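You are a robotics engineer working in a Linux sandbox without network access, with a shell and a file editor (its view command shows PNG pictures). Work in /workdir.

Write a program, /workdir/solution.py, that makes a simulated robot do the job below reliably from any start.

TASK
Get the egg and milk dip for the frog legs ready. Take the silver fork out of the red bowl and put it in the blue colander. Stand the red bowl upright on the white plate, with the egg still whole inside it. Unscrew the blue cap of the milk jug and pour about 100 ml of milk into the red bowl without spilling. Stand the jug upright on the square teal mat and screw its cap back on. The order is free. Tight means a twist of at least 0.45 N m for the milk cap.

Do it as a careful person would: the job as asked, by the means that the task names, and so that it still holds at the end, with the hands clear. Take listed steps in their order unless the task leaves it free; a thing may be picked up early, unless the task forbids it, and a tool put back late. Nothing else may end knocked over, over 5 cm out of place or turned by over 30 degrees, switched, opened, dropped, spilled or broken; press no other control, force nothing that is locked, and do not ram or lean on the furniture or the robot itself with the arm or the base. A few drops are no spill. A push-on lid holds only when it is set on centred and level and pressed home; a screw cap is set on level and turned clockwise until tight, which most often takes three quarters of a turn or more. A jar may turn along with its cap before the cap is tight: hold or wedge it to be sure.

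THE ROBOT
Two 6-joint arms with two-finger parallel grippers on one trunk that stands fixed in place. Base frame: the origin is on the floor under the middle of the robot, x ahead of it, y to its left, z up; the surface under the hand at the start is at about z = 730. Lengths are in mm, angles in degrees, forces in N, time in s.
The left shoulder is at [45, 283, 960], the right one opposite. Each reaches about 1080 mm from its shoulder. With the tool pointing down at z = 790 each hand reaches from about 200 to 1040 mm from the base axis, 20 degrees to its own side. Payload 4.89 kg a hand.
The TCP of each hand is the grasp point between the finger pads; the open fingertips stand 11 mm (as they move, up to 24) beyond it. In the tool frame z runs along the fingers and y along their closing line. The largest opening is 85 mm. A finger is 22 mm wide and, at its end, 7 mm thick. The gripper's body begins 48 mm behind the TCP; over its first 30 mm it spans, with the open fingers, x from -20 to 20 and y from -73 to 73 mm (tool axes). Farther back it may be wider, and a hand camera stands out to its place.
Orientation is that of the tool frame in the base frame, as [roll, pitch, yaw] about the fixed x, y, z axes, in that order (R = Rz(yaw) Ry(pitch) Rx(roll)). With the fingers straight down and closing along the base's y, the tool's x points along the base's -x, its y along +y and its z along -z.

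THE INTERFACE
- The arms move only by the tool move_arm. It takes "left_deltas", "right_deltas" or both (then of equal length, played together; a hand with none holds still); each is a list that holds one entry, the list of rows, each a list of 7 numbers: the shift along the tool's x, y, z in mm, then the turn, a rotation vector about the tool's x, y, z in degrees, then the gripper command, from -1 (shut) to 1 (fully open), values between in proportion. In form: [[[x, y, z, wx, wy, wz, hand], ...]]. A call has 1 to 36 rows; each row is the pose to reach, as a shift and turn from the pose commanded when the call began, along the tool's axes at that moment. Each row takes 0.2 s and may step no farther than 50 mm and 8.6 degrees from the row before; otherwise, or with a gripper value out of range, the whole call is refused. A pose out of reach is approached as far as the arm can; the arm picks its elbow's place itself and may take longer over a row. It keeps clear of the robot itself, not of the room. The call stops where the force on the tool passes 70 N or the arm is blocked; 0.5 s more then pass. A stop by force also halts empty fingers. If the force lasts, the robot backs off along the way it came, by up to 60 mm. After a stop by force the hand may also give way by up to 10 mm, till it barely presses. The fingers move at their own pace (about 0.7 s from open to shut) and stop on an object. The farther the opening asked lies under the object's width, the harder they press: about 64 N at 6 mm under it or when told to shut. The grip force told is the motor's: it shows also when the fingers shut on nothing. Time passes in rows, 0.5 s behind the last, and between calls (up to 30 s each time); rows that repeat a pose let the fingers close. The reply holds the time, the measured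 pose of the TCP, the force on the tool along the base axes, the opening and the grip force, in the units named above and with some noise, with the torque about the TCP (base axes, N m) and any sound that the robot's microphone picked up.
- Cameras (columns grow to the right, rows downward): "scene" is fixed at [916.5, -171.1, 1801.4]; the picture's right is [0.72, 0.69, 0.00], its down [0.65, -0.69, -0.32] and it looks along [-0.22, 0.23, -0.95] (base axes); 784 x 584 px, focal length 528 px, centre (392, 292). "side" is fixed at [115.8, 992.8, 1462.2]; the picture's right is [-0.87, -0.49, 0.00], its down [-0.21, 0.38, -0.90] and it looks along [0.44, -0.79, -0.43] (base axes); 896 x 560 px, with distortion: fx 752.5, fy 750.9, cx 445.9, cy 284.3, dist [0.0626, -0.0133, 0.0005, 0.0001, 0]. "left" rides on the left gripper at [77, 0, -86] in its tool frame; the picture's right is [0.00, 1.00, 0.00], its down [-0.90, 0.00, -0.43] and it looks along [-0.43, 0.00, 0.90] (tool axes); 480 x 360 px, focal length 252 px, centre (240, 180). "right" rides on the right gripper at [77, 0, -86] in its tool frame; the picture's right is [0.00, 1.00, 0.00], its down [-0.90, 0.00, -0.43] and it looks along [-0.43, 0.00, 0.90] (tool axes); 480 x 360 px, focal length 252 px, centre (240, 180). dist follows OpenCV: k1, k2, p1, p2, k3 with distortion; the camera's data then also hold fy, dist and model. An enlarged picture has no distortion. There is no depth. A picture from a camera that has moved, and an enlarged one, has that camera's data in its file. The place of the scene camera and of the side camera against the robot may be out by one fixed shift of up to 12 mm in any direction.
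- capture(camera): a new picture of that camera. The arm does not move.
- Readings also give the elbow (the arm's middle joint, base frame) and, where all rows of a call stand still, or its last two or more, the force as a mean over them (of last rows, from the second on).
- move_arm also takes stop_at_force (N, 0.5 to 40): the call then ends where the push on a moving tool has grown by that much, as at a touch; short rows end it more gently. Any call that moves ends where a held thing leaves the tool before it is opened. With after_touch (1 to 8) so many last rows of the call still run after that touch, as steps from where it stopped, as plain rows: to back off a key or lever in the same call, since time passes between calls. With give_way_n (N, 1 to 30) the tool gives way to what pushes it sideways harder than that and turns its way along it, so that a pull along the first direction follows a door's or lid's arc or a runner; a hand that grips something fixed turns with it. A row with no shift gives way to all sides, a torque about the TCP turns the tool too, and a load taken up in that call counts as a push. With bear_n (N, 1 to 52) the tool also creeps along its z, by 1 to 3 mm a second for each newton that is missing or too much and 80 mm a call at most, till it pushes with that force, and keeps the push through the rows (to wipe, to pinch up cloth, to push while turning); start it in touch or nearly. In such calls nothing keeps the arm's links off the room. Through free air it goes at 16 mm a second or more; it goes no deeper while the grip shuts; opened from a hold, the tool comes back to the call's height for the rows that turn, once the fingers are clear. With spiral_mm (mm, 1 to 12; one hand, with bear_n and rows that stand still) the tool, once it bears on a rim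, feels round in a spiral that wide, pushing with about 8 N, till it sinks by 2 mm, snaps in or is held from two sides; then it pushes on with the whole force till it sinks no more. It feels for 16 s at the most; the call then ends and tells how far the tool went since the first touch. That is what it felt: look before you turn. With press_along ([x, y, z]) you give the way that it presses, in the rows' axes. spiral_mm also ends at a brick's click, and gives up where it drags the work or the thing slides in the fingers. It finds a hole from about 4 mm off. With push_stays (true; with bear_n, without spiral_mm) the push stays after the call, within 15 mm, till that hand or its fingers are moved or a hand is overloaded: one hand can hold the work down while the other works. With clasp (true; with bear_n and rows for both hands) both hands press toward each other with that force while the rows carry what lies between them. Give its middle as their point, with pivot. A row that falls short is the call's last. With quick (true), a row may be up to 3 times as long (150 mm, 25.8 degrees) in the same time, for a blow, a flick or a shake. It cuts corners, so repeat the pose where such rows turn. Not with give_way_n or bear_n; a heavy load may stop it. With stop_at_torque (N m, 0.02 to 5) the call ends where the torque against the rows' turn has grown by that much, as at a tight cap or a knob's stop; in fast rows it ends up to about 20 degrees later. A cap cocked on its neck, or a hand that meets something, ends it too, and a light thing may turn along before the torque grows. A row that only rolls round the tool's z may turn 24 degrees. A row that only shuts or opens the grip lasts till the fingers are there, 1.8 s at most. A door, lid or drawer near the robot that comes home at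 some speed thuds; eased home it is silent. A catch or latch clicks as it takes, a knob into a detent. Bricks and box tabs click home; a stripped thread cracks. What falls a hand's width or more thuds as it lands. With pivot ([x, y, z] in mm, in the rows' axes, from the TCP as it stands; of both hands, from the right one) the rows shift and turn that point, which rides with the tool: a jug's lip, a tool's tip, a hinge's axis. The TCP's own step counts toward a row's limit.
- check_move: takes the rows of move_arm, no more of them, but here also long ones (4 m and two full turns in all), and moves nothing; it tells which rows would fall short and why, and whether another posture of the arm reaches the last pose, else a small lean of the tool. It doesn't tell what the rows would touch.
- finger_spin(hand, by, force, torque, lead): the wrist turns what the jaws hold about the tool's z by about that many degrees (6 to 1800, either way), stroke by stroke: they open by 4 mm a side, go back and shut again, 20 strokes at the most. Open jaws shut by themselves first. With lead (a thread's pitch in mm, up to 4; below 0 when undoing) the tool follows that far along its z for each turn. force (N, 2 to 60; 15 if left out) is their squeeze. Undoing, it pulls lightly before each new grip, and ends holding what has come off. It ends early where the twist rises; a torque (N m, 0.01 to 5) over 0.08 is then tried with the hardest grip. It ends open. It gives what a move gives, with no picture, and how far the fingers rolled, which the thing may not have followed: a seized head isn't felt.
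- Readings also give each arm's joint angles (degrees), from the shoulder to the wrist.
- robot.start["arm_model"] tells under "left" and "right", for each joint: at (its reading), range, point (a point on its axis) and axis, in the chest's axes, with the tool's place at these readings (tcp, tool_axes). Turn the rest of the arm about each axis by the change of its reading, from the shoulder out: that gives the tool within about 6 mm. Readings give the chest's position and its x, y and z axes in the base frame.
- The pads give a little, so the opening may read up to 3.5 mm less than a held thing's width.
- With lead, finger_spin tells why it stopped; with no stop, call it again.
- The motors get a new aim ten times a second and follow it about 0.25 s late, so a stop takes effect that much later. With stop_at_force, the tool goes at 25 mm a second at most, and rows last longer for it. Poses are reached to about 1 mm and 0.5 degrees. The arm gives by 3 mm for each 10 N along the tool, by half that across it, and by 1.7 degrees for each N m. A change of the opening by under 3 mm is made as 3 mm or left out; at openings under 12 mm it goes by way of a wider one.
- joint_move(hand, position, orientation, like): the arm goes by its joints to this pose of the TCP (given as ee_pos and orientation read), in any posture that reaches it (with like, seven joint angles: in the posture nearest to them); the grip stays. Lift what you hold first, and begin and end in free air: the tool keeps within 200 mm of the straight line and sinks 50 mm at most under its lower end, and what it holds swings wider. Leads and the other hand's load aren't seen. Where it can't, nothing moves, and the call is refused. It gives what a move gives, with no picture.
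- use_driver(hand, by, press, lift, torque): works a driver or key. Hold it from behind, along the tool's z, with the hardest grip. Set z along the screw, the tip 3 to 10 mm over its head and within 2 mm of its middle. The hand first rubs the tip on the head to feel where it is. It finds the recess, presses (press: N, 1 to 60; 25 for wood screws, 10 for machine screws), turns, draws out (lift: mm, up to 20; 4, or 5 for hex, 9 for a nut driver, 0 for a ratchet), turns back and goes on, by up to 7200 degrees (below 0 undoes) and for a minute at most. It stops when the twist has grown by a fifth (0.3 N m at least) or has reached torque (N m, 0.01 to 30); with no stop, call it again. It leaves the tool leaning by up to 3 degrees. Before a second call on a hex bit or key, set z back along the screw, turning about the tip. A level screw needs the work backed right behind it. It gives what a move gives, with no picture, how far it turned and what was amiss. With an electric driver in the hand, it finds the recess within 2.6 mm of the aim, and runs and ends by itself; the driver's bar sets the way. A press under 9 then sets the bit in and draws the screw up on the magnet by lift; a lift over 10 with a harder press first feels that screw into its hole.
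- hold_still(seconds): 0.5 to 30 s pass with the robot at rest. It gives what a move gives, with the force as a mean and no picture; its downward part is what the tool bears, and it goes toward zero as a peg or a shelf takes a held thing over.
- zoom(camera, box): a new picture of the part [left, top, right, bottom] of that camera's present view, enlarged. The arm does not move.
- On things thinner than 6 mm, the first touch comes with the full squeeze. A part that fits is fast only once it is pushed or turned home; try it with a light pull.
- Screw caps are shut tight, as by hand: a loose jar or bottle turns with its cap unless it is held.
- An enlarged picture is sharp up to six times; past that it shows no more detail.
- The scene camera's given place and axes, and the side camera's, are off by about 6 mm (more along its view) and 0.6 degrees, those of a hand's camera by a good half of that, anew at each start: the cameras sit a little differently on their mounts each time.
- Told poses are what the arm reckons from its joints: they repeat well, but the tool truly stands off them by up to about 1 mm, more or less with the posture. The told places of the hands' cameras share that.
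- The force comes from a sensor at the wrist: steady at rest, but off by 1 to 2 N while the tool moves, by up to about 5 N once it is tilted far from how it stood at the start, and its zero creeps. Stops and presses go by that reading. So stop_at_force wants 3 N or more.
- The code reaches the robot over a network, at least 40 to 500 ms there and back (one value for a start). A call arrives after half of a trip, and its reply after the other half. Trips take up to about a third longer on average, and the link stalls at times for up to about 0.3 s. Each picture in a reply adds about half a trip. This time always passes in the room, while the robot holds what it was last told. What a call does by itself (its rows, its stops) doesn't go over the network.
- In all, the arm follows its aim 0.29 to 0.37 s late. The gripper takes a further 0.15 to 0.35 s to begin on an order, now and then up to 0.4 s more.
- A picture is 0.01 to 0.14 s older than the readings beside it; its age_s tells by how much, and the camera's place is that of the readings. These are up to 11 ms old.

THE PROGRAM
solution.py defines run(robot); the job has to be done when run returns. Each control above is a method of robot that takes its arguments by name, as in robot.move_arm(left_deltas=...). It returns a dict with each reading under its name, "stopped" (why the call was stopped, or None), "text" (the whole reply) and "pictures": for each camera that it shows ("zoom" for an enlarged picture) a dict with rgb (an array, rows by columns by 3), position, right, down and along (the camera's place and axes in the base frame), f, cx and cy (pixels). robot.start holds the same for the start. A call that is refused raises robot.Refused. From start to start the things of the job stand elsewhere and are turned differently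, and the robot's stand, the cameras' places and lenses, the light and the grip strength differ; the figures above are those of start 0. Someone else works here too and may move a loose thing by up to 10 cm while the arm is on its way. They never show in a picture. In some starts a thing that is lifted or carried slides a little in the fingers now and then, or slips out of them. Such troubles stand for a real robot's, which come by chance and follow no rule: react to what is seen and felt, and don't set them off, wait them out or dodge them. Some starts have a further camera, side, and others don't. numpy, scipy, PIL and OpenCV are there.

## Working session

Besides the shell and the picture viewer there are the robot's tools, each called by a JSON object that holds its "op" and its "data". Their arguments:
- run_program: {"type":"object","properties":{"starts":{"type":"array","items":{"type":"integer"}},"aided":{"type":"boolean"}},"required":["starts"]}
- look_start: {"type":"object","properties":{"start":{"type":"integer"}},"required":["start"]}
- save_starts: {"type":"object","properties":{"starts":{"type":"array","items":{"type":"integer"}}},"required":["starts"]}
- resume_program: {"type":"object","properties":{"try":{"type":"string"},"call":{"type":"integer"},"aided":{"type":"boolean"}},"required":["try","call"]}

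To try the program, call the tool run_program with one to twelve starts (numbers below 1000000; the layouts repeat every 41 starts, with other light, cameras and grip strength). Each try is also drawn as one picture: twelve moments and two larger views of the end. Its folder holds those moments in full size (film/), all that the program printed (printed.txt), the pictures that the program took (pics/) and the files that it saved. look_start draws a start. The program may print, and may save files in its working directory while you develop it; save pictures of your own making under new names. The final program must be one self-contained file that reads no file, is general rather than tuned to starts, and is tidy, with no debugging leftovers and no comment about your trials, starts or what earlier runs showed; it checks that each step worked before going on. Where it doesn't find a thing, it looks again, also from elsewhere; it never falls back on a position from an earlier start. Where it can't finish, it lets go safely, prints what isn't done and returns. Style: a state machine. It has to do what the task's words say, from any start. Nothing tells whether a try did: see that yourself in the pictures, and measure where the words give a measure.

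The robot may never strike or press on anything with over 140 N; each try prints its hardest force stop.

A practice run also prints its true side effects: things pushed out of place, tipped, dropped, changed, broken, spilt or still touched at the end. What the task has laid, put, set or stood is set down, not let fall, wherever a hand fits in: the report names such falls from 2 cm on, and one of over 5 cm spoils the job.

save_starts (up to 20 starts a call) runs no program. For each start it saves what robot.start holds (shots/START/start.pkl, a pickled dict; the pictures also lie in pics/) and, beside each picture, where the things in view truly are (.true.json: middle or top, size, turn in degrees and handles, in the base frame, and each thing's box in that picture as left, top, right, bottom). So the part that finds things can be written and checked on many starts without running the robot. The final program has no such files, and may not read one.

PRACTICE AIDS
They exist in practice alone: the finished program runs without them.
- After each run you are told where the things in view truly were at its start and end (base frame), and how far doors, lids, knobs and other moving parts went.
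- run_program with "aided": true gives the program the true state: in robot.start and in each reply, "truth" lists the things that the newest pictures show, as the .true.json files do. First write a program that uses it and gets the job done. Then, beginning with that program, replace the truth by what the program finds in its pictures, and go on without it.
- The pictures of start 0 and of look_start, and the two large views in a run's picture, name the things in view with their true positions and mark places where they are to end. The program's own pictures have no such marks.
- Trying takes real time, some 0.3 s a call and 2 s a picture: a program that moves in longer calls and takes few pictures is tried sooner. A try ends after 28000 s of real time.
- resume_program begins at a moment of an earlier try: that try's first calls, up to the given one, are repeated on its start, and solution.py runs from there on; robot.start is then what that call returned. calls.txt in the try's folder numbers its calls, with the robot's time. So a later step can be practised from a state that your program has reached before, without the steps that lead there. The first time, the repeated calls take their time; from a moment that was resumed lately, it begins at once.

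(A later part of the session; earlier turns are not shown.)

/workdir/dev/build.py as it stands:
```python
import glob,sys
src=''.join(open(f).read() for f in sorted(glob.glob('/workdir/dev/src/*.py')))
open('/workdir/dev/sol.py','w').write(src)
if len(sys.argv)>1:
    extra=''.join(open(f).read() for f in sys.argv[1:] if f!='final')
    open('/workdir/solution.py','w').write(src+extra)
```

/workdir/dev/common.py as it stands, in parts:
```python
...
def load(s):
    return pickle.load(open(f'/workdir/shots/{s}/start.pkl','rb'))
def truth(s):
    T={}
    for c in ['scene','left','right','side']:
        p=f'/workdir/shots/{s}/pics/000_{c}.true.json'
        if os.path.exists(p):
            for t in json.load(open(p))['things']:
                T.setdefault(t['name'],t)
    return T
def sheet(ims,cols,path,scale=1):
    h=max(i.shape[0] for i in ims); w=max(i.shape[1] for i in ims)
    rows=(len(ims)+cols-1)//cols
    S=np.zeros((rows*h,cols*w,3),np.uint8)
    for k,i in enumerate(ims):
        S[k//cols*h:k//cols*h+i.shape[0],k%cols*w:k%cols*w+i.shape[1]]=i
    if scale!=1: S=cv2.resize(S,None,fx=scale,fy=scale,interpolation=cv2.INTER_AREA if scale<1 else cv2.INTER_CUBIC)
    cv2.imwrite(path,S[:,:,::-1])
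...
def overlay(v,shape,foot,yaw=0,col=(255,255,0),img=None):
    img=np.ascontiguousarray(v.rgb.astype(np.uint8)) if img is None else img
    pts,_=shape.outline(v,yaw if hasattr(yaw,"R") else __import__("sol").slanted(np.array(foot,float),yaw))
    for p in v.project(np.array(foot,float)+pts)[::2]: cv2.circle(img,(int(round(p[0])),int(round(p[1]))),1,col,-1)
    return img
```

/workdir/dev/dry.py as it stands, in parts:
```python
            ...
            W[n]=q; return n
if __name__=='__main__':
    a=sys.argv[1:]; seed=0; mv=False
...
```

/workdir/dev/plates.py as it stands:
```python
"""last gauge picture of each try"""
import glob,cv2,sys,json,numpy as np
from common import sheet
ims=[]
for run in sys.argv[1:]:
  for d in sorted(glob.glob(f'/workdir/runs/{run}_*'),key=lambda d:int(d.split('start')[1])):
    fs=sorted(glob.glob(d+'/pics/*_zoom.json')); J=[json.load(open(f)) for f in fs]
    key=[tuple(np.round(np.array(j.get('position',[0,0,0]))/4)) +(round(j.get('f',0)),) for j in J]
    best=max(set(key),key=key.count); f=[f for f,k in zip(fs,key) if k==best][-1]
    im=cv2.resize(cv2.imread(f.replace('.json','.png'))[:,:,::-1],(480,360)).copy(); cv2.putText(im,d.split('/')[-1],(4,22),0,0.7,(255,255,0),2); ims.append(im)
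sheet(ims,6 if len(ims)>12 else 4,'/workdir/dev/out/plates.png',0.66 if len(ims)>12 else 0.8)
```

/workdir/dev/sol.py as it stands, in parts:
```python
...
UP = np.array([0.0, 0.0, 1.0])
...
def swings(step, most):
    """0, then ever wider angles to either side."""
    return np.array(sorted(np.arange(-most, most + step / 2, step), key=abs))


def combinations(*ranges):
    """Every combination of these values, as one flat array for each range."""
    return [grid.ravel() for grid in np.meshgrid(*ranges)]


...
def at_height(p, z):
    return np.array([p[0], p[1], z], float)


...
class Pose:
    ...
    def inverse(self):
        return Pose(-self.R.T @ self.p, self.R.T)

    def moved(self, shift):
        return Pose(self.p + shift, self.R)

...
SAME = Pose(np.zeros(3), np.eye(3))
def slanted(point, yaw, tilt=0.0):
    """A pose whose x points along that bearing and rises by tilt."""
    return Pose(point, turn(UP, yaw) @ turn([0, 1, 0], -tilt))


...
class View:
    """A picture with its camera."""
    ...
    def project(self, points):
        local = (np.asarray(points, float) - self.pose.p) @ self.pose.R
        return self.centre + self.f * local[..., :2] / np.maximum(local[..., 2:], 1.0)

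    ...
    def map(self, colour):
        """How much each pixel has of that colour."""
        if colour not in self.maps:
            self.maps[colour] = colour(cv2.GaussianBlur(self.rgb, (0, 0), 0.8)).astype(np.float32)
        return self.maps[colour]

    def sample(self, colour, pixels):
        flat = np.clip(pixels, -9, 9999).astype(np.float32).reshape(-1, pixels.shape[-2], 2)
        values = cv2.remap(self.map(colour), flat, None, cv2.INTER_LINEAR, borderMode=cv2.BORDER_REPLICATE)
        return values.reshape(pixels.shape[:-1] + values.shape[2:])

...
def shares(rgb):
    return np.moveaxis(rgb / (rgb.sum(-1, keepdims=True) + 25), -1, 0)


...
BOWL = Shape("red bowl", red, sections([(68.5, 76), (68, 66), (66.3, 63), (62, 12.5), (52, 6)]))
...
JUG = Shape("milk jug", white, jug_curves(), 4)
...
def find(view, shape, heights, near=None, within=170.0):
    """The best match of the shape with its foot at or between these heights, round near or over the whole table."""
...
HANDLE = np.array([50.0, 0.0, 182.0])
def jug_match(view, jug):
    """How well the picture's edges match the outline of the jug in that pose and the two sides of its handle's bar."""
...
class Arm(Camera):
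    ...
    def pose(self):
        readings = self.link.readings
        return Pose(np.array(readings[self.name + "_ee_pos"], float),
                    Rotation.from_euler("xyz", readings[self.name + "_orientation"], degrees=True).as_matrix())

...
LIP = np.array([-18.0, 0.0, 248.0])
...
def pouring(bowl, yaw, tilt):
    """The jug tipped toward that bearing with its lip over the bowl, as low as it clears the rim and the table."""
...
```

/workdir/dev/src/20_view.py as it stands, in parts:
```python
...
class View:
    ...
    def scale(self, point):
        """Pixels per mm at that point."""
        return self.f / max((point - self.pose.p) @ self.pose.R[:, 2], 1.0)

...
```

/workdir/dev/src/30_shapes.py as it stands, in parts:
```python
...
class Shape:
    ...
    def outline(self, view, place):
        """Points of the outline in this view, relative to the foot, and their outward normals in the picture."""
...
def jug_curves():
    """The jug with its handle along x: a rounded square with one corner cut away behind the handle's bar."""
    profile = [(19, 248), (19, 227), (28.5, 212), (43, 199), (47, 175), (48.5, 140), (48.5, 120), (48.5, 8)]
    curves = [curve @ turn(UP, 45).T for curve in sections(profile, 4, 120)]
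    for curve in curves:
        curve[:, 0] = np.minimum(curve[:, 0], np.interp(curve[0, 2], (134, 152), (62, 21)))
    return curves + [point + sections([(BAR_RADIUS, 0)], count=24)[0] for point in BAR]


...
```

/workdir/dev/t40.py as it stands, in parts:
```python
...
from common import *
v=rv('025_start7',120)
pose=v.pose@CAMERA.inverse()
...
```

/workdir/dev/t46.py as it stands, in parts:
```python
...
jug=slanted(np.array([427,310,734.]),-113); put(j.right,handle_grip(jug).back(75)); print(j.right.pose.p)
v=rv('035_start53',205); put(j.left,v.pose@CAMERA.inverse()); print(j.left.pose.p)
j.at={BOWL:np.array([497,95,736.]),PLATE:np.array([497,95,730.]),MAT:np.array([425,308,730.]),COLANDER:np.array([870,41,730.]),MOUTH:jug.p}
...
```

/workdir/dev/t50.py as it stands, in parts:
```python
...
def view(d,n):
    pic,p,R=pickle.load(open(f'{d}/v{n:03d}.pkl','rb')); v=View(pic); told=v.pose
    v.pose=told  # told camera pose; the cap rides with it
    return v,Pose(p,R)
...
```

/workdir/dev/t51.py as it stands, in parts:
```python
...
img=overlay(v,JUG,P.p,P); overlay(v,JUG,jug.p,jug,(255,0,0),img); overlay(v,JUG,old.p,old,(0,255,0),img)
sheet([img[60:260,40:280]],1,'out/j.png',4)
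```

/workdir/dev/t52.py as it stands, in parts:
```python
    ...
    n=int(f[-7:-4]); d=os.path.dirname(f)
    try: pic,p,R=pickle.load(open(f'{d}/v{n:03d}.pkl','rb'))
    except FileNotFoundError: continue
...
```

```bash
cd /workdir/dev; sed -n 58,99p src/20_view.py; python3 plates.py 023 024; cat > t53.py <<'E'
import glob,pickle,os,sys
from sol import *
from common import *
ims=[]
for r,n in (('023_start19',210),('023_start20',149),('023_start21',149),('023_start25',209),('024_start35',164),('024_start40',148),('024_start40',222),('035_start53',206),('025_start7',259),('026_start10',252),('030_start6',255),('035_start42',167)):
    d='/workdir/runs/'+r; pic,p,R=pickle.load(open(f'{d}/v{n:03d}.pkl','rb')); v=View(pic); v.pose=Pose(p,R); jug=Pose(*pickle.load(open(f'{d}/jug{n:03d}.pkl','rb')))
    img=overlay(v,JUG,jug.p,jug,(255,0,0)); cv2.putText(img,f'{r} {n}',(4,22),0,0.6,(255,255,0),2); ims.append(img)
sheet(ims,4,'out/j.png')
E
python3 t53.py
```

```text
def blue(rgb):
    r, _, b = shares(rgb)
    return np.clip((b - r - 0.02) / 0.22, 0, 1)


def deep_blue(rgb):
    _, g, b = shares(rgb)
    return np.clip((b - g - 0.06) / 0.3, 0, 1)


def teal(rgb):
    r, g, b = shares(rgb)
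    return np.clip((g - np.maximum(r, b - 0.06) - 0.01) / 0.12, 0, 1)


def white(rgb):
    r, _, b = shares(rgb)
    least = rgb.min(-1)
    return np.clip((least / max(np.percentile(least, 99), 1) - 0.4) / 0.5, 0, 1) * np.clip((0.1 + r - b) / 0.04, 0, 1)


def dark(rgb):
    grey = cv2.morphologyEx(rgb.mean(-1), cv2.MORPH_OPEN, np.ones((5, 5)))
    return np.clip(2.4 - 2.7 * grey / max(np.percentile(grey, 95), 1), 0, 1)


def gaudy(rgb):
    return np.clip((np.ptp(shares(rgb), axis=0) - 0.08) / 0.1, 0, 1)


def milky(rgb):
    return np.clip(rgb[..., 1] / (rgb[..., 0] + 10), 0, 1)


def plain(rgb):
    return rgb / 255


def level_grid(low, high, z, step):
    x, y = np.meshgrid(np.arange(low[0], high[0], step), np.arange(low[1], high[1], step), indexing="ij")
    return np.stack([x, y, np.full_like(x, z)], -1)
```

View /workdir/dev/out/j.png

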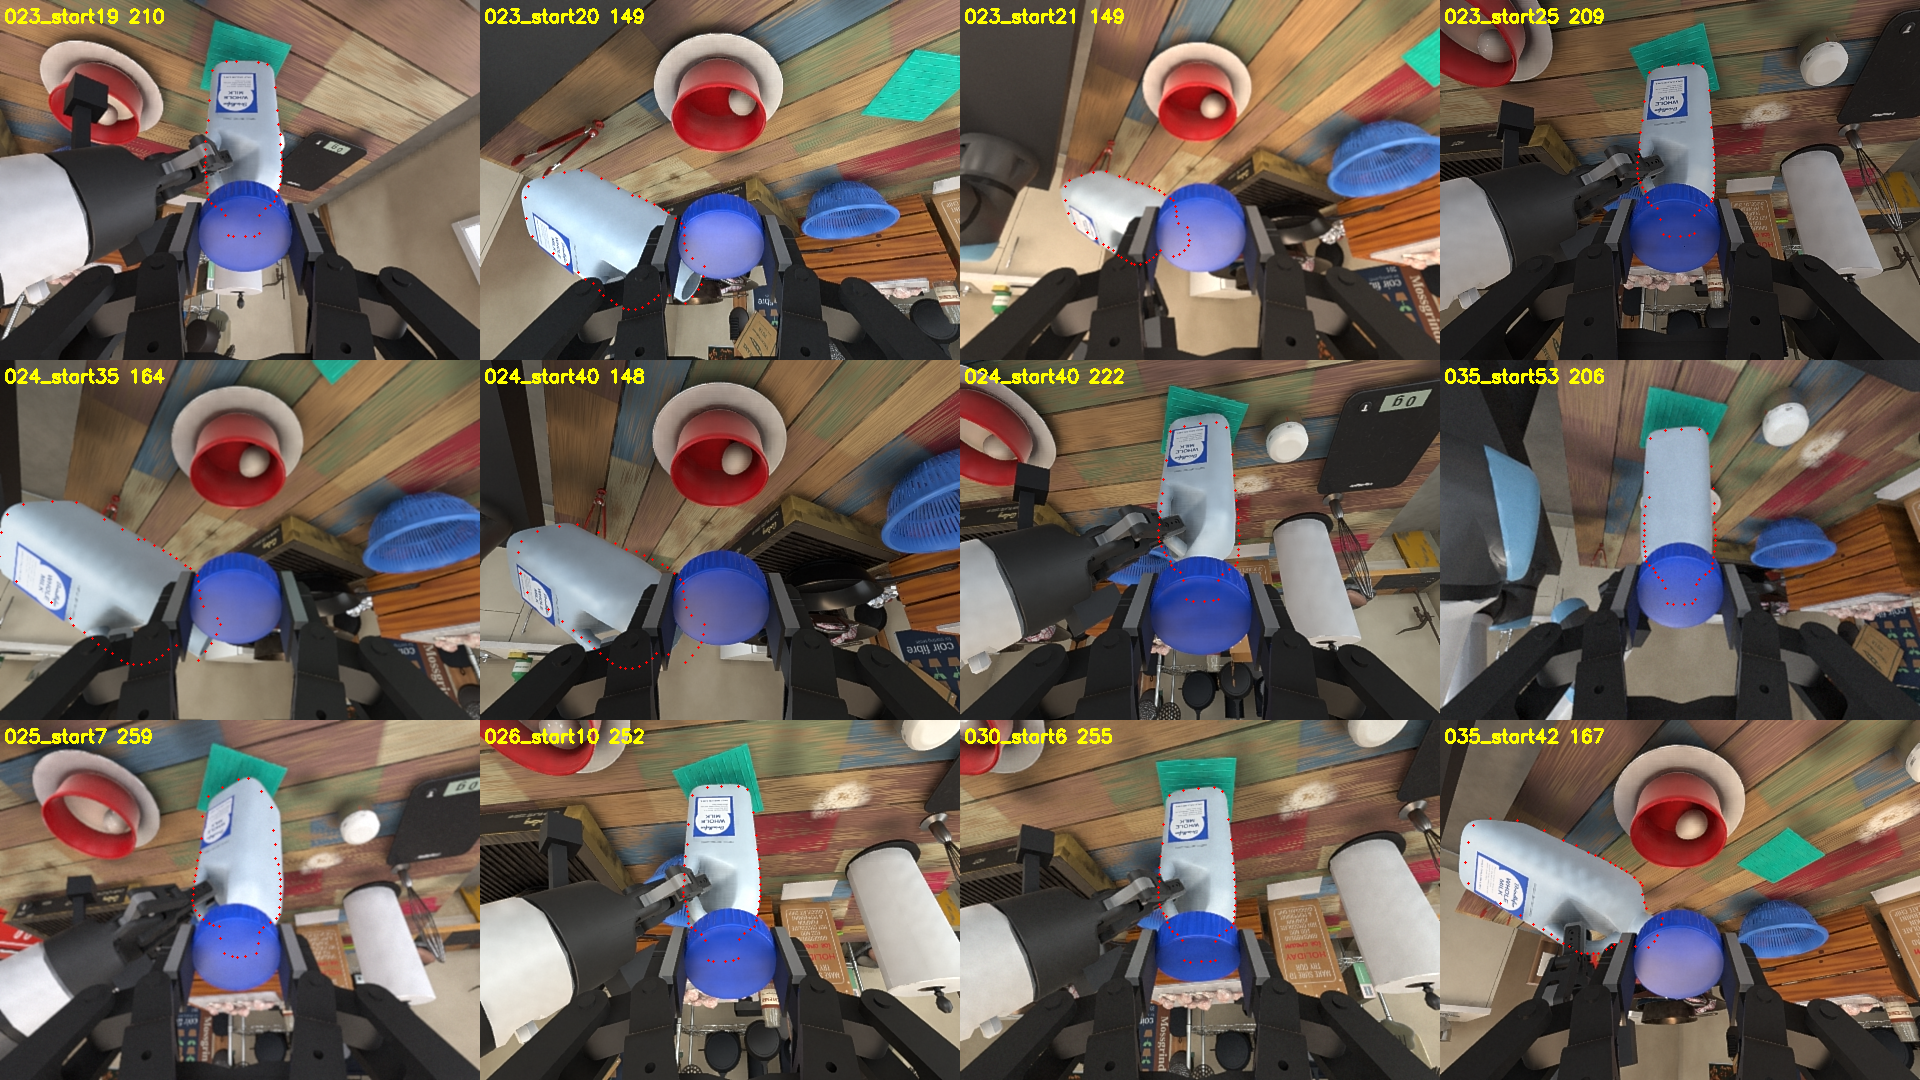

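View /workdir/dev/out/plates.png

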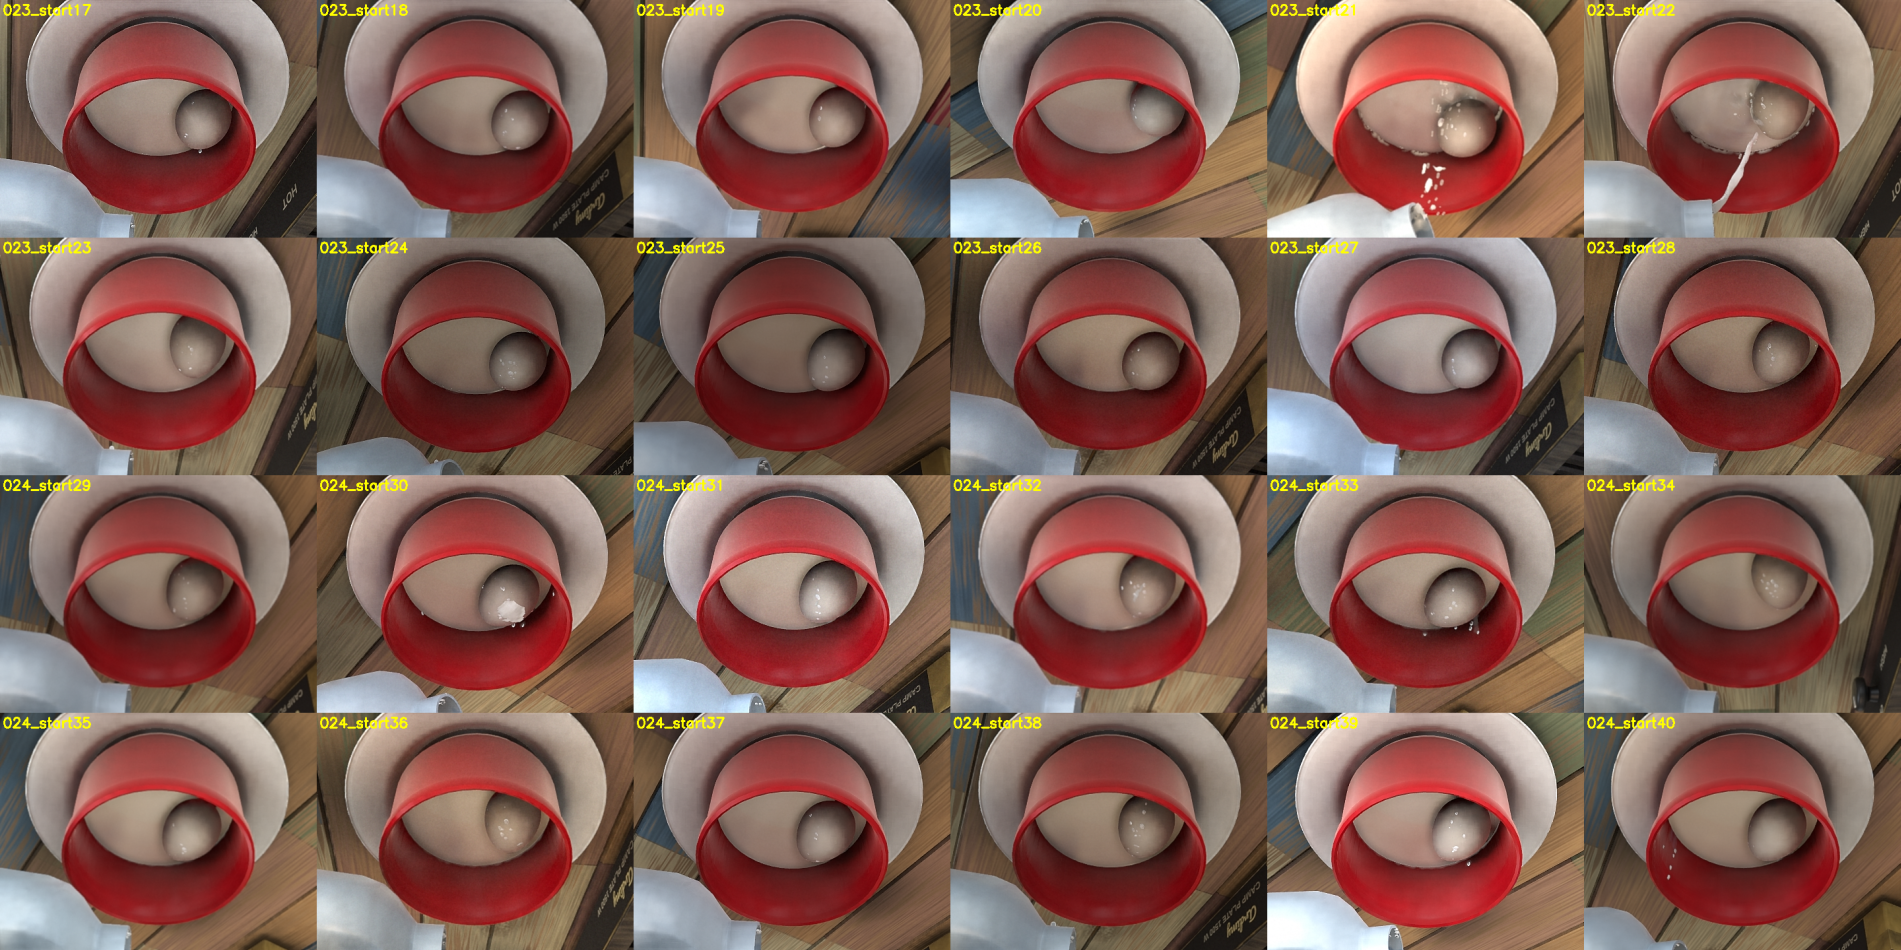

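```bash
cd /workdir/dev; cat > t54.py <<'E'
"""collect views of the hanging jug with their nominal poses"""
import glob,pickle,os,json
from sol import *
from common import *
def pv(path):
    j=json.load(open(path+'.json')); j['rgb']=cv2.imread(path+'.png')[:,:,::-1]; return View(j)
out=[]
for f in sorted(glob.glob('/workdir/runs/0[23]*/jug*.pkl')):
    n=int(f[-7:-4]); d=os.path.dirname(f); run=int(d[14:17])
    if run<23 or not os.path.exists(f'{d}/v{n:03d}.pkl'): continue
    pic,p,R=pickle.load(open(f'{d}/v{n:03d}.pkl','rb')); v=View(pic); v.pose=Pose(p,R); jug=Pose(*pickle.load(open(f,'rb')))
    if run<25 and (jug.R[2,2]<0.8 or '21' in d[-2:] and n>211): continue
    out.append((f'{d[14:]} {n}',v.rgb.astype(np.uint8),v.f,v.centre,v.pose.p,v.pose.R,jug.p,jug.R))
for d in sorted(glob.glob('/workdir/runs/03[17]_*')):
    s=int(d.split('start')[1]); T=truth(s%41)
    for f in sorted(glob.glob(d+'/pics/*_left.png')):
        if int(f[-12:-9])<150: continue
        v=pv(f[:-4]); b=find(v,BOWL,(736,),at_height(T['dinner plate']['centre'],736),120)
        if b.score>0.5 and np.abs(v.project(b.foot+40*UP)-[240,90]).max()<45:
            P=[pouring(b.foot,y,60) for y in range(-15,100,2)]
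            P=max(P,key=lambda p:max(jug_match(v,p.moved(-k*p.R[:,2])) for k in ((0,) if s!=54 else (56,))))
            out.append((f'{d[14:]} {f[-12:-9]}',v.rgb.astype(np.uint8),v.f,v.centre,v.pose.p,v.pose.R,P.p,P.R))
pickle.dump(out,open('out/hang.pkl','wb')); print(len(out))
E
python3 t54.py; cat > hang.py <<'E'
import pickle
from sol import *
from common import *
def cases():
    for name,rgb,f,c,p,R,jp,jR in pickle.load(open('/workdir/dev/out/hang.pkl','rb')):
        v=View(dict(rgb=rgb,f=f,cx=c[0]+.5,cy=c[1]+.5,right=R[:,0],down=R[:,1],along=R[:,2],position=p)); yield name,v,Pose(jp,jR)
E
python3 - <<'E'
import sys; sys.path.insert(0,'/workdir/dev')
from hang import *
ims=[]
for name,v,jug in cases():
    core=jug@np.array([[x,y,z] for x in(-20,0,20) for y in (-20,0,20) for z in range(20,130,10)],float)
    c=v.sample(plain,v.project(core))*255; m=np.median(c,0); r,g,b=shares(c)
    print(name,m.round(),np.percentile(b-r,[25,50,75]).round(3),np.percentile(g-(r+b)/2,[25,50,75]).round(3))
E
```

```text
69
023_start17 214 [202. 221. 240.] [0.046 0.055 0.064] [-0.002  0.001  0.003]
023_start18 221 [160. 173. 189.] [0.051 0.059 0.064] [-0.009 -0.003 -0.002]
023_start19 210 [161. 172. 189.] [0.041 0.053 0.057] [-0.011 -0.005 -0.004]
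023_start20 212 [184. 206. 225.] [0.064 0.066 0.069] [-0.001  0.003  0.004]
023_start21 211 [224. 226. 225.] [-0.007 -0.     0.005] [-0.004  0.     0.003]
023_start22 208 [193. 205. 215.] [0.027 0.035 0.04 ] [-0.007  0.002  0.003]
023_start23 222 [221. 238. 252.] [0.037 0.043 0.047] [0.001 0.002 0.003]
023_start24 242 [135. 148. 159.] [0.048 0.05  0.052] [0.002 0.003 0.003]
023_start25 209 [138. 149. 162.] [0.043 0.048 0.056] [-0.009 -0.002 -0.   ]
023_start26 214 [170. 182. 199.] [0.042 0.05  0.053] [-0.007 -0.003 -0.002]
023_start27 211 [168. 196. 229.] [0.095 0.099 0.102] [-0.005 -0.004 -0.004]
023_start28 232 [164. 176. 190.] [0.027 0.045 0.049] [-0.009 -0.003 -0.   ]
024_start29 216 [171. 185. 198.] [0.04  0.047 0.049] [-0.007 -0.001 -0.   ]
024_start30 217 [188. 200. 215.] [0.024 0.042 0.045] [-0.008 -0.005 -0.003]
024_start31 216 [202. 228. 252.] [0.06  0.072 0.08 ] [-0.002  0.001  0.003]
024_start32 204 [200. 218. 238.] [0.052 0.06  0.062] [-0.003 -0.002 -0.001]
024_start33 212 [223. 241. 253.] [0.032 0.041 0.046] [0.002 0.004 0.005]
024_start34 236 [164. 183. 198.] [0.057 0.063 0.067] [-0.003  0.002  0.003]
024_start35 220 [165. 180. 192.] [0.052 0.053 0.055] [0.004 0.004 0.005]
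024_start36 212 [209. 223. 231.] [0.024 0.03  0.036] [-0.004  0.003  0.004]
024_start37 220 [192. 206. 221.] [0.043 0.046 0.047] [-0.004 -0.001  0.   ]
024_start38 216 [141. 155. 166.] [0.047 0.052 0.053] [0.003 0.004 0.004]
024_start39 216 [201. 219. 234.] [0.041 0.048 0.051] [-0.001  0.002  0.003]
024_start40 222 [148. 163. 176.] [0.052 0.057 0.058] [0.002 0.003 0.004]
024_start40 249 [158. 175. 190.] [0.05  0.057 0.058] [-0.004  0.003  0.003]
025_start6 153 [208. 227. 238.] [0.04  0.043 0.048] [0.004 0.006 0.007]
025_start6 221 [179. 194. 203.] [0.032 0.04  0.043] [-0.002  0.004  0.006]
025_start7 199 [220. 237. 253.] [0.035 0.045 0.056] [-0.002  0.     0.003]
025_start7 259 [188. 200. 221.] [0.053 0.055 0.057] [-0.004 -0.003 -0.002]
026_start10 189 [216. 230. 241.] [0.027 0.032 0.042] [0.001 0.007 0.007]
026_start10 252 [204. 221. 231.] [0.033 0.039 0.042] [-0.001  0.006  0.007]
026_start7 163 [229. 244. 254.] [0.022 0.032 0.049] [-0.001  0.004  0.007]
026_start7 231 [194. 209. 227.] [0.051 0.052 0.052] [-0.002 -0.002 -0.001]
030_start3 151 [209. 231. 251.] [0.04  0.059 0.075] [-0.003  0.     0.004]
030_start3 214 [180. 200. 227.] [0.063 0.073 0.076] [-0.011 -0.005 -0.003]
030_start6 189 [184. 202. 213.] [0.043 0.045 0.048] [0.005 0.006 0.006]
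030_start6 255 [184. 199. 208.] [0.032 0.04  0.043] [-0.003  0.004  0.006]
030_start8 170 [189. 206. 215.] [0.029 0.039 0.047] [0.004 0.005 0.005]
030_start8 239 [180. 194. 209.] [0.028 0.047 0.052] [-0.003  0.003  0.005]
035_start42 167 [188. 201. 212.] [0.026 0.037 0.047] [0.002 0.003 0.003]
035_start42 230 [174. 184. 192.] [0.023 0.032 0.035] [-0.005  0.002  0.002]
035_start53 150 [182. 202. 220.] [0.053 0.061 0.07 ] [-0.001 -0.     0.001]
035_start53 206 [164. 184. 203.] [0.067 0.068 0.069] [-0.001 -0.     0.   ]
035_start53 234 [178. 199. 220.] [0.066 0.067 0.068] [-0.001 -0.001 -0.   ]
038_start54 149 [208. 229. 242.] [0.043 0.047 0.054] [0.004 0.005 0.006]
038_start54 204 [163. 180. 191.] [0.047 0.049 0.051] [0.001 0.004 0.005]
031_start43 180 [212. 222. 232.] [0.02  0.027 0.034] [-0.002  0.     0.001]
031_start44 182 [229. 238. 245.] [0.01  0.019 0.029] [0.001 0.003 0.004]
031_start45 183 [175. 189. 203.] [0.047 0.05  0.053] [-0.001  0.     0.001]
031_start46 181 [195. 207. 233.] [0.042 0.047 0.053] [-0.008 -0.006 -0.005]
031_start47 183 [197. 211. 221.] [0.032 0.035 0.039] [0.004 0.005 0.005]
031_start48 184 [204. 226. 240.] [0.041 0.05  0.053] [0.005 0.006 0.007]
031_start49 183 [234. 247. 252.] [0.005 0.025 0.043] [0.    0.004 0.006]
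031_start50 187 [254. 254. 254.] [0.    0.001 0.016] [-0.     0.     0.001]
031_start51 184 [177. 199. 217.] [0.053 0.061 0.076] [0.004 0.005 0.006]
031_start52 181 [210. 221. 232.] [0.027 0.033 0.036] [0.    0.001 0.002]
031_start53 185 [181. 199. 220.] [0.054 0.065 0.071] [-0.002 -0.     0.001]
037_start54 216 [182. 203. 215.] [0.046 0.048 0.053] [0.004 0.005 0.006]
037_start55 183 [213. 221. 231.] [0.022 0.028 0.035] [-0.004 -0.001 -0.001]
037_start56 182 [235. 253. 254.] [0.003 0.024 0.058] [0.    0.003 0.007]
037_start57 182 [187. 199. 211.] [0.035 0.038 0.042] [-0.003  0.001  0.003]
037_start58 183 [216. 230. 237.] [0.021 0.028 0.035] [0.003 0.006 0.007]
037_start59 202 [157. 162. 168.] [-0.124  0.017  0.036] [-0.003 -0.001  0.001]
037_start60 181 [208. 231. 245.] [0.044 0.056 0.066] [0.007 0.008 0.008]
037_start61 184 [190. 206. 222.] [0.042 0.048 0.054] [-0.003 -0.001  0.   ]
037_start62 182 [225. 246. 255.] [0.027 0.04  0.062] [0.    0.006 0.01 ]
037_start63 187 [249. 254. 254.] [0.    0.007 0.043] [-0.     0.     0.001]
037_start64 183 [190. 200. 208.] [0.021 0.029 0.044] [-0.002  0.001  0.002]
037_start65 180 [214. 222. 228.] [0.015 0.021 0.026] [0.    0.001 0.002]
```

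```bash
cd /workdir/dev; cat > t55.py <<'E'
from hang import *
def tint_like(sample):
    def like(rgb):
        r,_,b=shares(rgb); r0,_,b0=shares(sample)
        return np.clip(2.3 - np.abs(b-r-(b0-r0)-0.025)/0.035,0,1)*np.clip((rgb.min(-1)/sample.min()-0.4)/0.2,0,1)
    return like
if __name__=='__main__':
  ims=[]
  for name,v,jug in cases():
    core=jug@np.column_stack(combinations((-20.,0,20),(-20.,0,20),range(20,130,10)))
    m=np.median(v.sample(plain,v.project(core)),0)*255
    M=v.map(tint_like(m)); img=(v.rgb*0.35+M[...,None]*[160,160,0]).astype(np.uint8).copy(); cv2.putText(img,name,(4,22),0,0.8,(255,255,255),2); ims.append(img)
  sheet(ims[2:25:3]+ims[25:46:2]+ims[46:],7,'out/j.png',0.57)
E
python3 t55.py
```

```text
(no output)
```

View /workdir/dev/out/j.png

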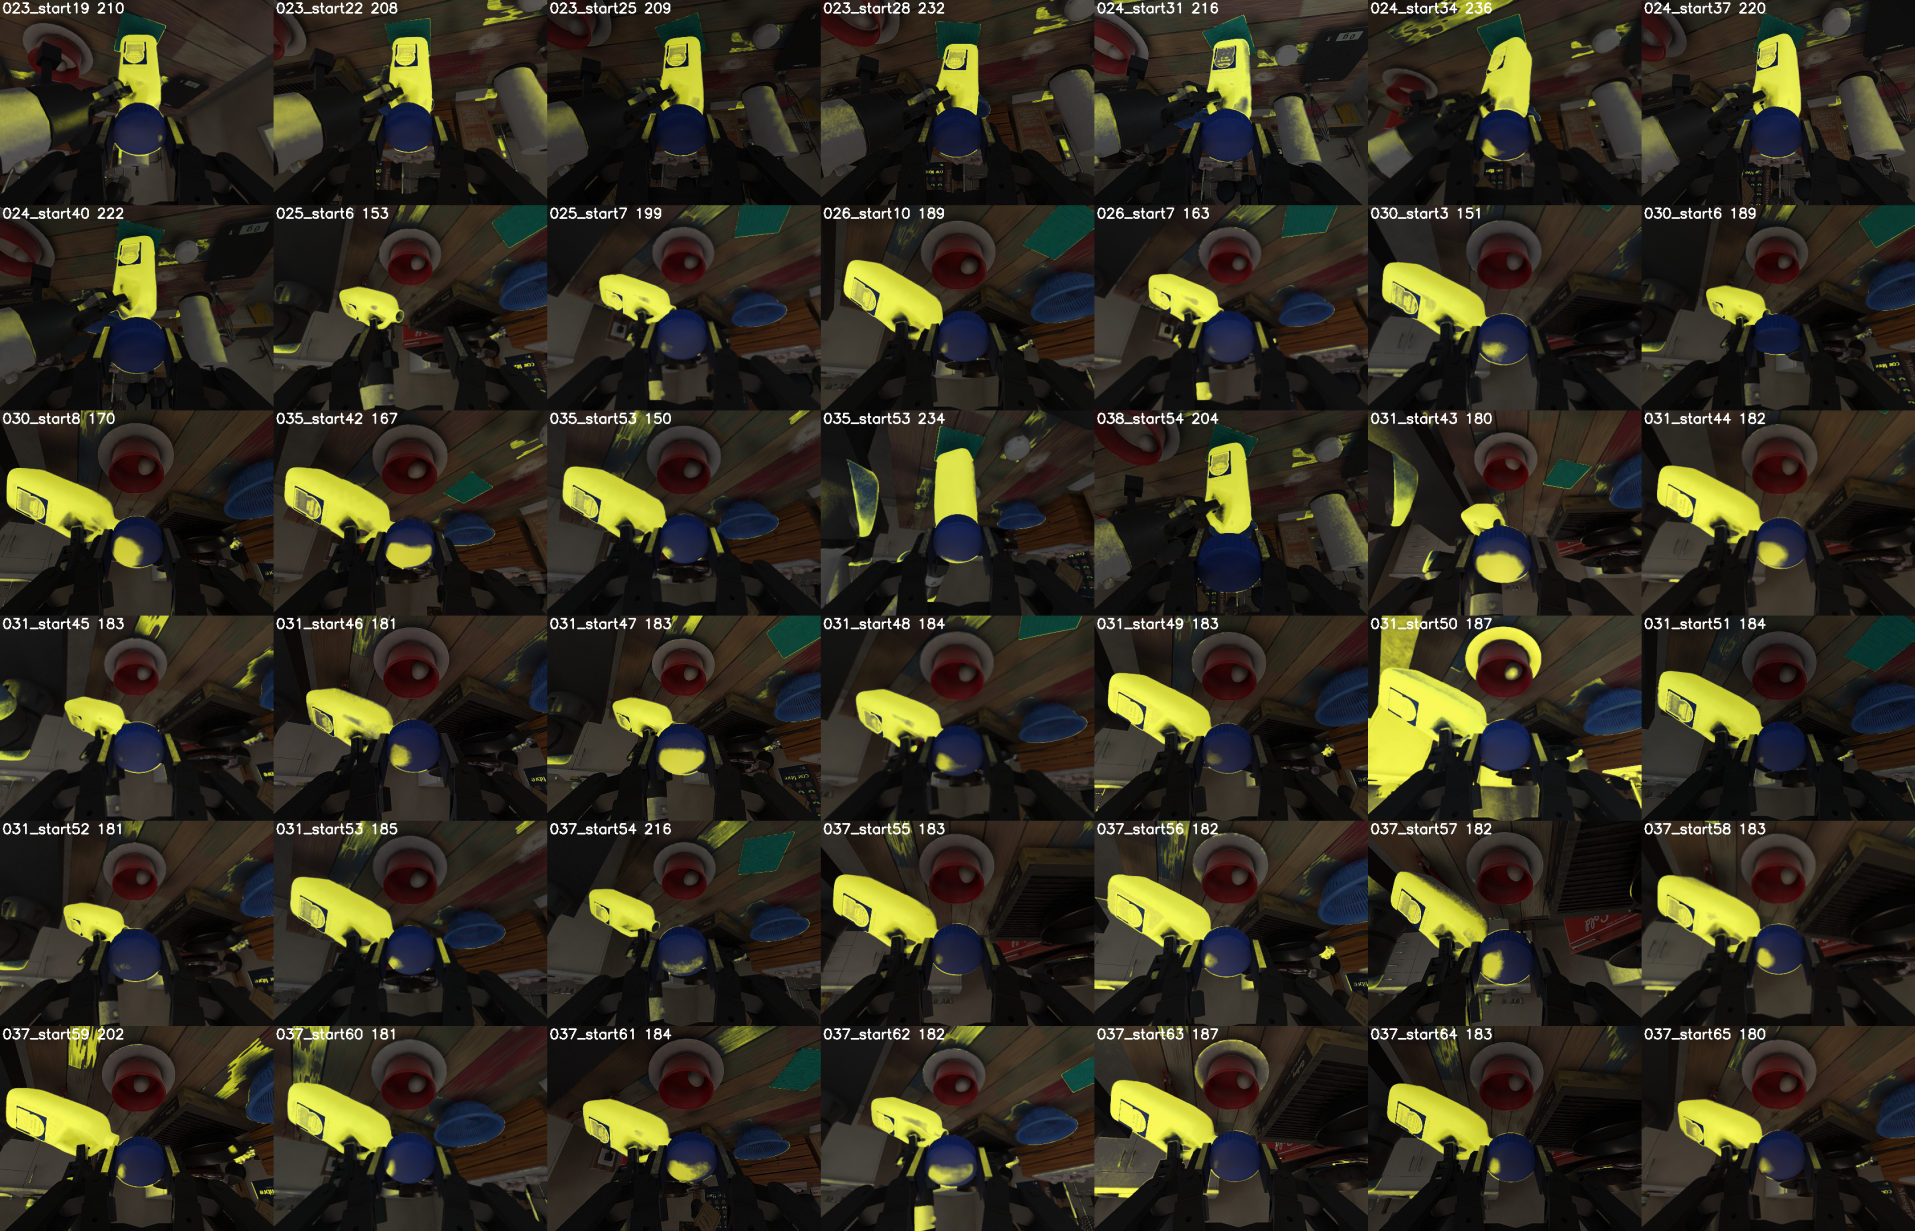

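```bash
cd /workdir/dev; python3 - <<'E'
p='src/30_shapes.py'; s=open(p).read()
s=s.replace("(48.5, 120), (48.5, 8)]","(48.5, 120), (48.5, 8), (42, 0)]"); open(p,'w').write(s)
p='src/20_view.py'; s=open(p).read()
s=s.replace('''def plain(rgb):''','''def tinted_like(sample):
    """The colour that is about as bluish as that sample, and not much darker."""
    def colour(rgb):
        (r, _, b), (sample_r, _, sample_b) = shares(rgb), shares(sample)
        tint = np.clip(2.3 - np.abs(b - r - (sample_b - sample_r) - 0.025) / 0.035, 0, 1)
        return tint * np.clip((rgb.min(-1) / max(sample.min(), 1) - 0.4) / 0.2, 0, 1)
    return colour


def plain(rgb):'''); open(p,'w').write(s)
E
python3 build.py; cat > t56.py <<'E'
import sys,time
from hang import *
def new(view, jug, W=1.0):
    body = jug @ np.column_stack(combinations((-20, 0, 20), (-20, 0, 20), range(10, 110, 10)))
    colour = tinted_like(255 * np.median(view.sample(plain, view.project(body)), axis=0))
    def hanging(swing, out, slide):
        return jug @ slanted(HANDLE, 0.0, swing) @ SAME.moved([out, 0.0, -slide] - HANDLE)
    def match(pose):
        points, normals = JUG.outline(view, pose)
        pixels = view.project(pose.p + points)
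        margins = np.array([2.0, 5.0, 8.0])[:, None, None] * view.scale(pose @ HANDLE) * normals
        contrast = np.mean(view.sample(colour, pixels - margins) - view.sample(colour, pixels + margins), axis=0)
        return jug_match(view, pose) * W + np.average(contrast, weights=np.linalg.norm(np.gradient(pixels, axis=0), axis=1))
    def best(*ranges):
        changes = np.column_stack(combinations(*ranges))
        doubt = np.minimum(np.abs(changes) @ [0.002, 0.008, 0.003], CAPD)
        return changes[np.argmax([match(hanging(*change)) for change in changes] - doubt)]
    rough = best(swings(3, 24), (-8, 0, 8, 16), range(-12, 67, 6))
    ch=best(*(value + swings(step, 2 * step) for value, step in zip(rough, (1, 2, 2))))
    return hanging(*ch),ch,match(hanging(*ch)),match(jug)
W=float(sys.argv[2]); CAPD=float(sys.argv[3])
if __name__=='__main__':
  rng=np.random.default_rng(int(sys.argv[1])); ims=[]
  for name,v,jug in list(cases())[int(sys.argv[1])::2]:
    t=time.time(); P,ch,sc,s0=new(v,jug,W); t=time.time()-t
    s,o,sl=rng.uniform(-12,12),rng.uniform(-4,12),rng.uniform(25,58)
    fake=P@(slanted(HANDLE,0.0,s)@SAME.moved([o,0,-sl]-HANDLE)).inverse()
    Q,ch2,sc2,_=new(v,fake,W)
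    e=lambda a,b:(round(np.linalg.norm(a@LIP-b@LIP)),round(np.linalg.norm(a.p-b.p)))
    print(name,'tilt %2.0f'%math.degrees(math.acos(min(1,jug.R[2,2]))),'%.1fs %.2f>%.2f'%(t,s0,sc),ch.astype(int).tolist(),'| slid: %.2f'%sc2,e(P,Q),'<<<' if max(e(P,Q))>10 else '',flush=True)
E
(python3 t56.py 0 0.5 0.1 > out/a.txt &); python3 t56.py 1 0.5 0.1 > out/b.txt; sleep 12; sort out/a.txt out/b.txt
```

```text
023_start17 214 tilt  0 3.3s 0.66>1.05 [2, 2, 2] | slid: 1.05 (3, 3) 
023_start18 221 tilt  0 2.5s 0.65>0.99 [-4, 2, 0] | slid: 0.98 (3, 4) 
023_start19 210 tilt  0 2.5s 0.92>0.95 [1, -2, 2] | slid: 0.94 (1, 1) 
023_start20 212 tilt  0 2.6s 0.92>0.93 [-1, 0, 2] | slid: 0.90 (8, 9) 
023_start21 211 tilt  0 4.5s 0.79>0.91 [-2, 0, -4] | slid: 0.92 (2, 3) 
023_start22 208 tilt  0 4.5s 0.89>0.92 [1, -2, 0] | slid: 0.92 (1, 1) 
023_start23 222 tilt  0 2.5s 0.85>1.00 [-2, 4, 2] | slid: 1.01 (2, 2) 
023_start24 242 tilt  0 3.6s 0.53>0.79 [-5, 4, 10] | slid: 0.79 (2, 1) 
023_start25 209 tilt  0 3.4s 0.97>0.98 [0, 0, -2] | slid: 0.92 (6, 6) 
023_start26 214 tilt  0 2.7s 0.80>0.96 [2, 0, 2] | slid: 0.98 (3, 3) 
023_start27 211 tilt  0 2.5s 0.82>0.89 [1, 0, 4] | slid: 0.91 (3, 2) 
023_start28 232 tilt  0 5.5s 0.55>1.00 [-7, 2, 2] | slid: 0.94 (6, 6) 
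024_start29 216 tilt  0 2.7s 0.80>0.88 [0, -2, 10] | slid: 0.83 (14, 15) <<<
024_start30 217 tilt  0 8.0s 0.44>0.95 [-7, 0, 0] | slid: 0.95 (0, 0) 
024_start31 216 tilt  0 3.2s 0.92>0.99 [-1, 2, 2] | slid: 0.98 (1, 1) 
024_start32 204 tilt  0 4.2s 0.89>0.90 [0, 0, 4] | slid: 0.91 (2, 1) 
024_start33 212 tilt  0 3.1s 0.90>0.93 [-1, 0, 8] | slid: 0.95 (0, 1) 
024_start34 236 tilt  0 3.2s 0.42>0.99 [-7, 0, -2] | slid: 1.03 (3, 3) 
024_start35 220 tilt  1 2.8s 1.03>1.04 [0, 0, -2] | slid: 1.06 (2, 2) 
024_start36 212 tilt  0 4.8s 1.01>1.03 [0, 0, 2] | slid: 1.01 (1, 1) 
024_start37 220 tilt  0 4.8s 0.94>0.97 [0, 0, 4] | slid: 0.96 (3, 1) 
024_start38 216 tilt  0 2.5s 0.62>0.76 [-1, 12, 18] | slid: 0.77 (2, 1) 
024_start39 216 tilt  0 2.7s 0.58>0.95 [-4, 0, 0] | slid: 0.96 (6, 7) 
024_start40 222 tilt  0 2.9s 0.57>1.12 [-2, 6, 22] | slid: 1.10 (1, 2) 
024_start40 249 tilt  0 3.2s 1.03>1.07 [1, 0, 0] | slid: 1.06 (2, 1) 
025_start6 153 tilt 60 3.6s 1.04>1.21 [0, 2, 0] | slid: 1.24 (0, 0) 
025_start6 221 tilt  0 4.0s 1.19>1.28 [-1, 0, 2] | slid: 1.25 (1, 3) 
025_start7 199 tilt 60 2.6s 1.08>1.08 [1, 0, 0] | slid: 1.09 (3, 3) 
025_start7 259 tilt  0 5.5s 0.64>0.94 [-3, 0, 4] | slid: 0.93 (2, 2) 
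026_start10 189 tilt 60 4.4s 0.79>1.12 [-3, 0, 0] | slid: 1.08 (2, 1) 
026_start10 252 tilt  1 3.4s 0.92>1.05 [2, 0, 0] | slid: 1.06 (0, 1) 
026_start7 163 tilt 60 3.0s 0.98>1.15 [-3, 2, 0] | slid: 1.14 (1, 3) 
026_start7 231 tilt  0 3.7s 0.82>0.89 [0, 0, 6] | slid: 0.92 (8, 10) 
030_start3 151 tilt 60 3.1s 0.98>1.07 [-1, 2, 6] | slid: 1.08 (2, 1) 
030_start3 214 tilt  0 5.3s 0.99>1.00 [0, 0, 2] | slid: 1.00 (1, 1) 
030_start6 189 tilt 60 3.8s 0.98>1.04 [0, 2, 0] | slid: 1.06 (1, 1) 
030_start6 255 tilt  0 3.7s 1.02>1.02 [0, 0, 0] | slid: 1.00 (4, 4) 
030_start8 170 tilt 60 5.3s 0.46>1.07 [5, 0, 4] | slid: 1.12 (5, 2) 
030_start8 239 tilt  0 2.6s 0.82>0.96 [-2, -2, 8] | slid: 0.97 (4, 5) 
031_start43 180 tilt 60 3.1s 0.68>0.96 [2, 0, 18] | slid: 0.96 (17, 13) <<<
031_start44 182 tilt 60 4.0s 1.04>1.16 [0, 0, 4] | slid: 1.10 (1, 1) 
031_start45 183 tilt 60 4.0s 0.99>0.99 [0, 0, 0] | slid: 0.99 (1, 2) 
031_start46 181 tilt 60 4.8s 0.70>0.85 [1, 2, 0] | slid: 0.87 (4, 6) 
031_start47 183 tilt 60 2.7s 0.93>0.96 [0, 0, 2] | slid: 0.97 (5, 3) 
031_start48 184 tilt 60 3.3s 0.79>0.79 [0, 0, 0] | slid: 0.86 (5, 5) 
031_start49 183 tilt 60 4.8s 1.07>1.09 [0, 0, 2] | slid: 1.02 (1, 2) 
031_start50 187 tilt 60 6.3s 0.87>0.90 [-1, 0, 4] | slid: 1.04 (3, 7) 
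031_start51 184 tilt 60 5.4s 1.06>1.09 [0, 0, 2] | slid: 1.03 (3, 2) 
031_start52 181 tilt 60 4.1s 0.79>0.91 [2, 0, 4] | slid: 0.91 (0, 0) 
031_start53 185 tilt 60 4.1s 0.82>0.85 [1, 0, 0] | slid: 0.84 (2, 3) 
035_start42 167 tilt 60 3.3s 0.83>1.09 [1, 2, 4] | slid: 1.06 (0, 1) 
035_start42 230 tilt  0 3.6s 0.70>0.98 [3, 0, 4] | slid: 0.98 (2, 3) 
035_start53 150 tilt 60 3.3s 0.92>0.97 [1, 0, 0] | slid: 0.98 (5, 3) 
035_start53 206 tilt  1 5.8s 0.47>0.90 [2, 4, 10] | slid: 0.90 (6, 3) 
035_start53 234 tilt  0 4.8s 0.71>0.91 [1, 4, 8] | slid: 0.89 (1, 1) 
037_start54 216 tilt 60 7.7s 0.30>0.89 [1, 10, 42] | slid: 0.89 (2, 2) 
037_start55 183 tilt 60 5.2s 1.10>1.12 [0, 0, 2] | slid: 1.08 (1, 1) 
037_start56 182 tilt 60 5.4s 0.99>1.01 [0, 0, -2] | slid: 0.99 (3, 2) 
037_start57 182 tilt 60 2.9s 0.45>0.51 [4, 0, 0] | slid: 0.57 (44, 46) <<<
037_start58 183 tilt 60 4.5s 0.77>0.80 [1, 0, -4] | slid: 0.82 (1, 1) 
037_start59 202 tilt 60 3.3s 0.29>0.59 [9, 10, 6] | slid: 0.55 (12, 47) <<<
037_start60 181 tilt 60 3.5s 1.04>1.06 [1, 0, 0] | slid: 1.08 (1, 1) 
037_start61 184 tilt 60 2.7s 1.03>1.03 [0, 0, 0] | slid: 1.05 (2, 0) 
037_start62 182 tilt 60 2.5s 0.97>1.10 [2, 0, -2] | slid: 1.12 (3, 4) 
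037_start63 187 tilt 60 2.8s 1.01>1.07 [-1, 0, -2] | slid: 0.87 (4, 4) 
037_start64 183 tilt 60 2.8s 1.07>1.08 [-1, 0, 0] | slid: 0.99 (3, 4) 
037_start65 180 tilt 60 2.7s 0.74>0.77 [1, -2, 0] | slid: 0.76 (20, 20) <<<
038_start54 149 tilt 60 4.4s 1.10>1.20 [-1, 2, 4] | slid: 1.19 (2, 1) 
038_start54 204 tilt  0 5.9s 0.90>1.09 [3, 0, -2] | slid: 1.10 (2, 1) 
```

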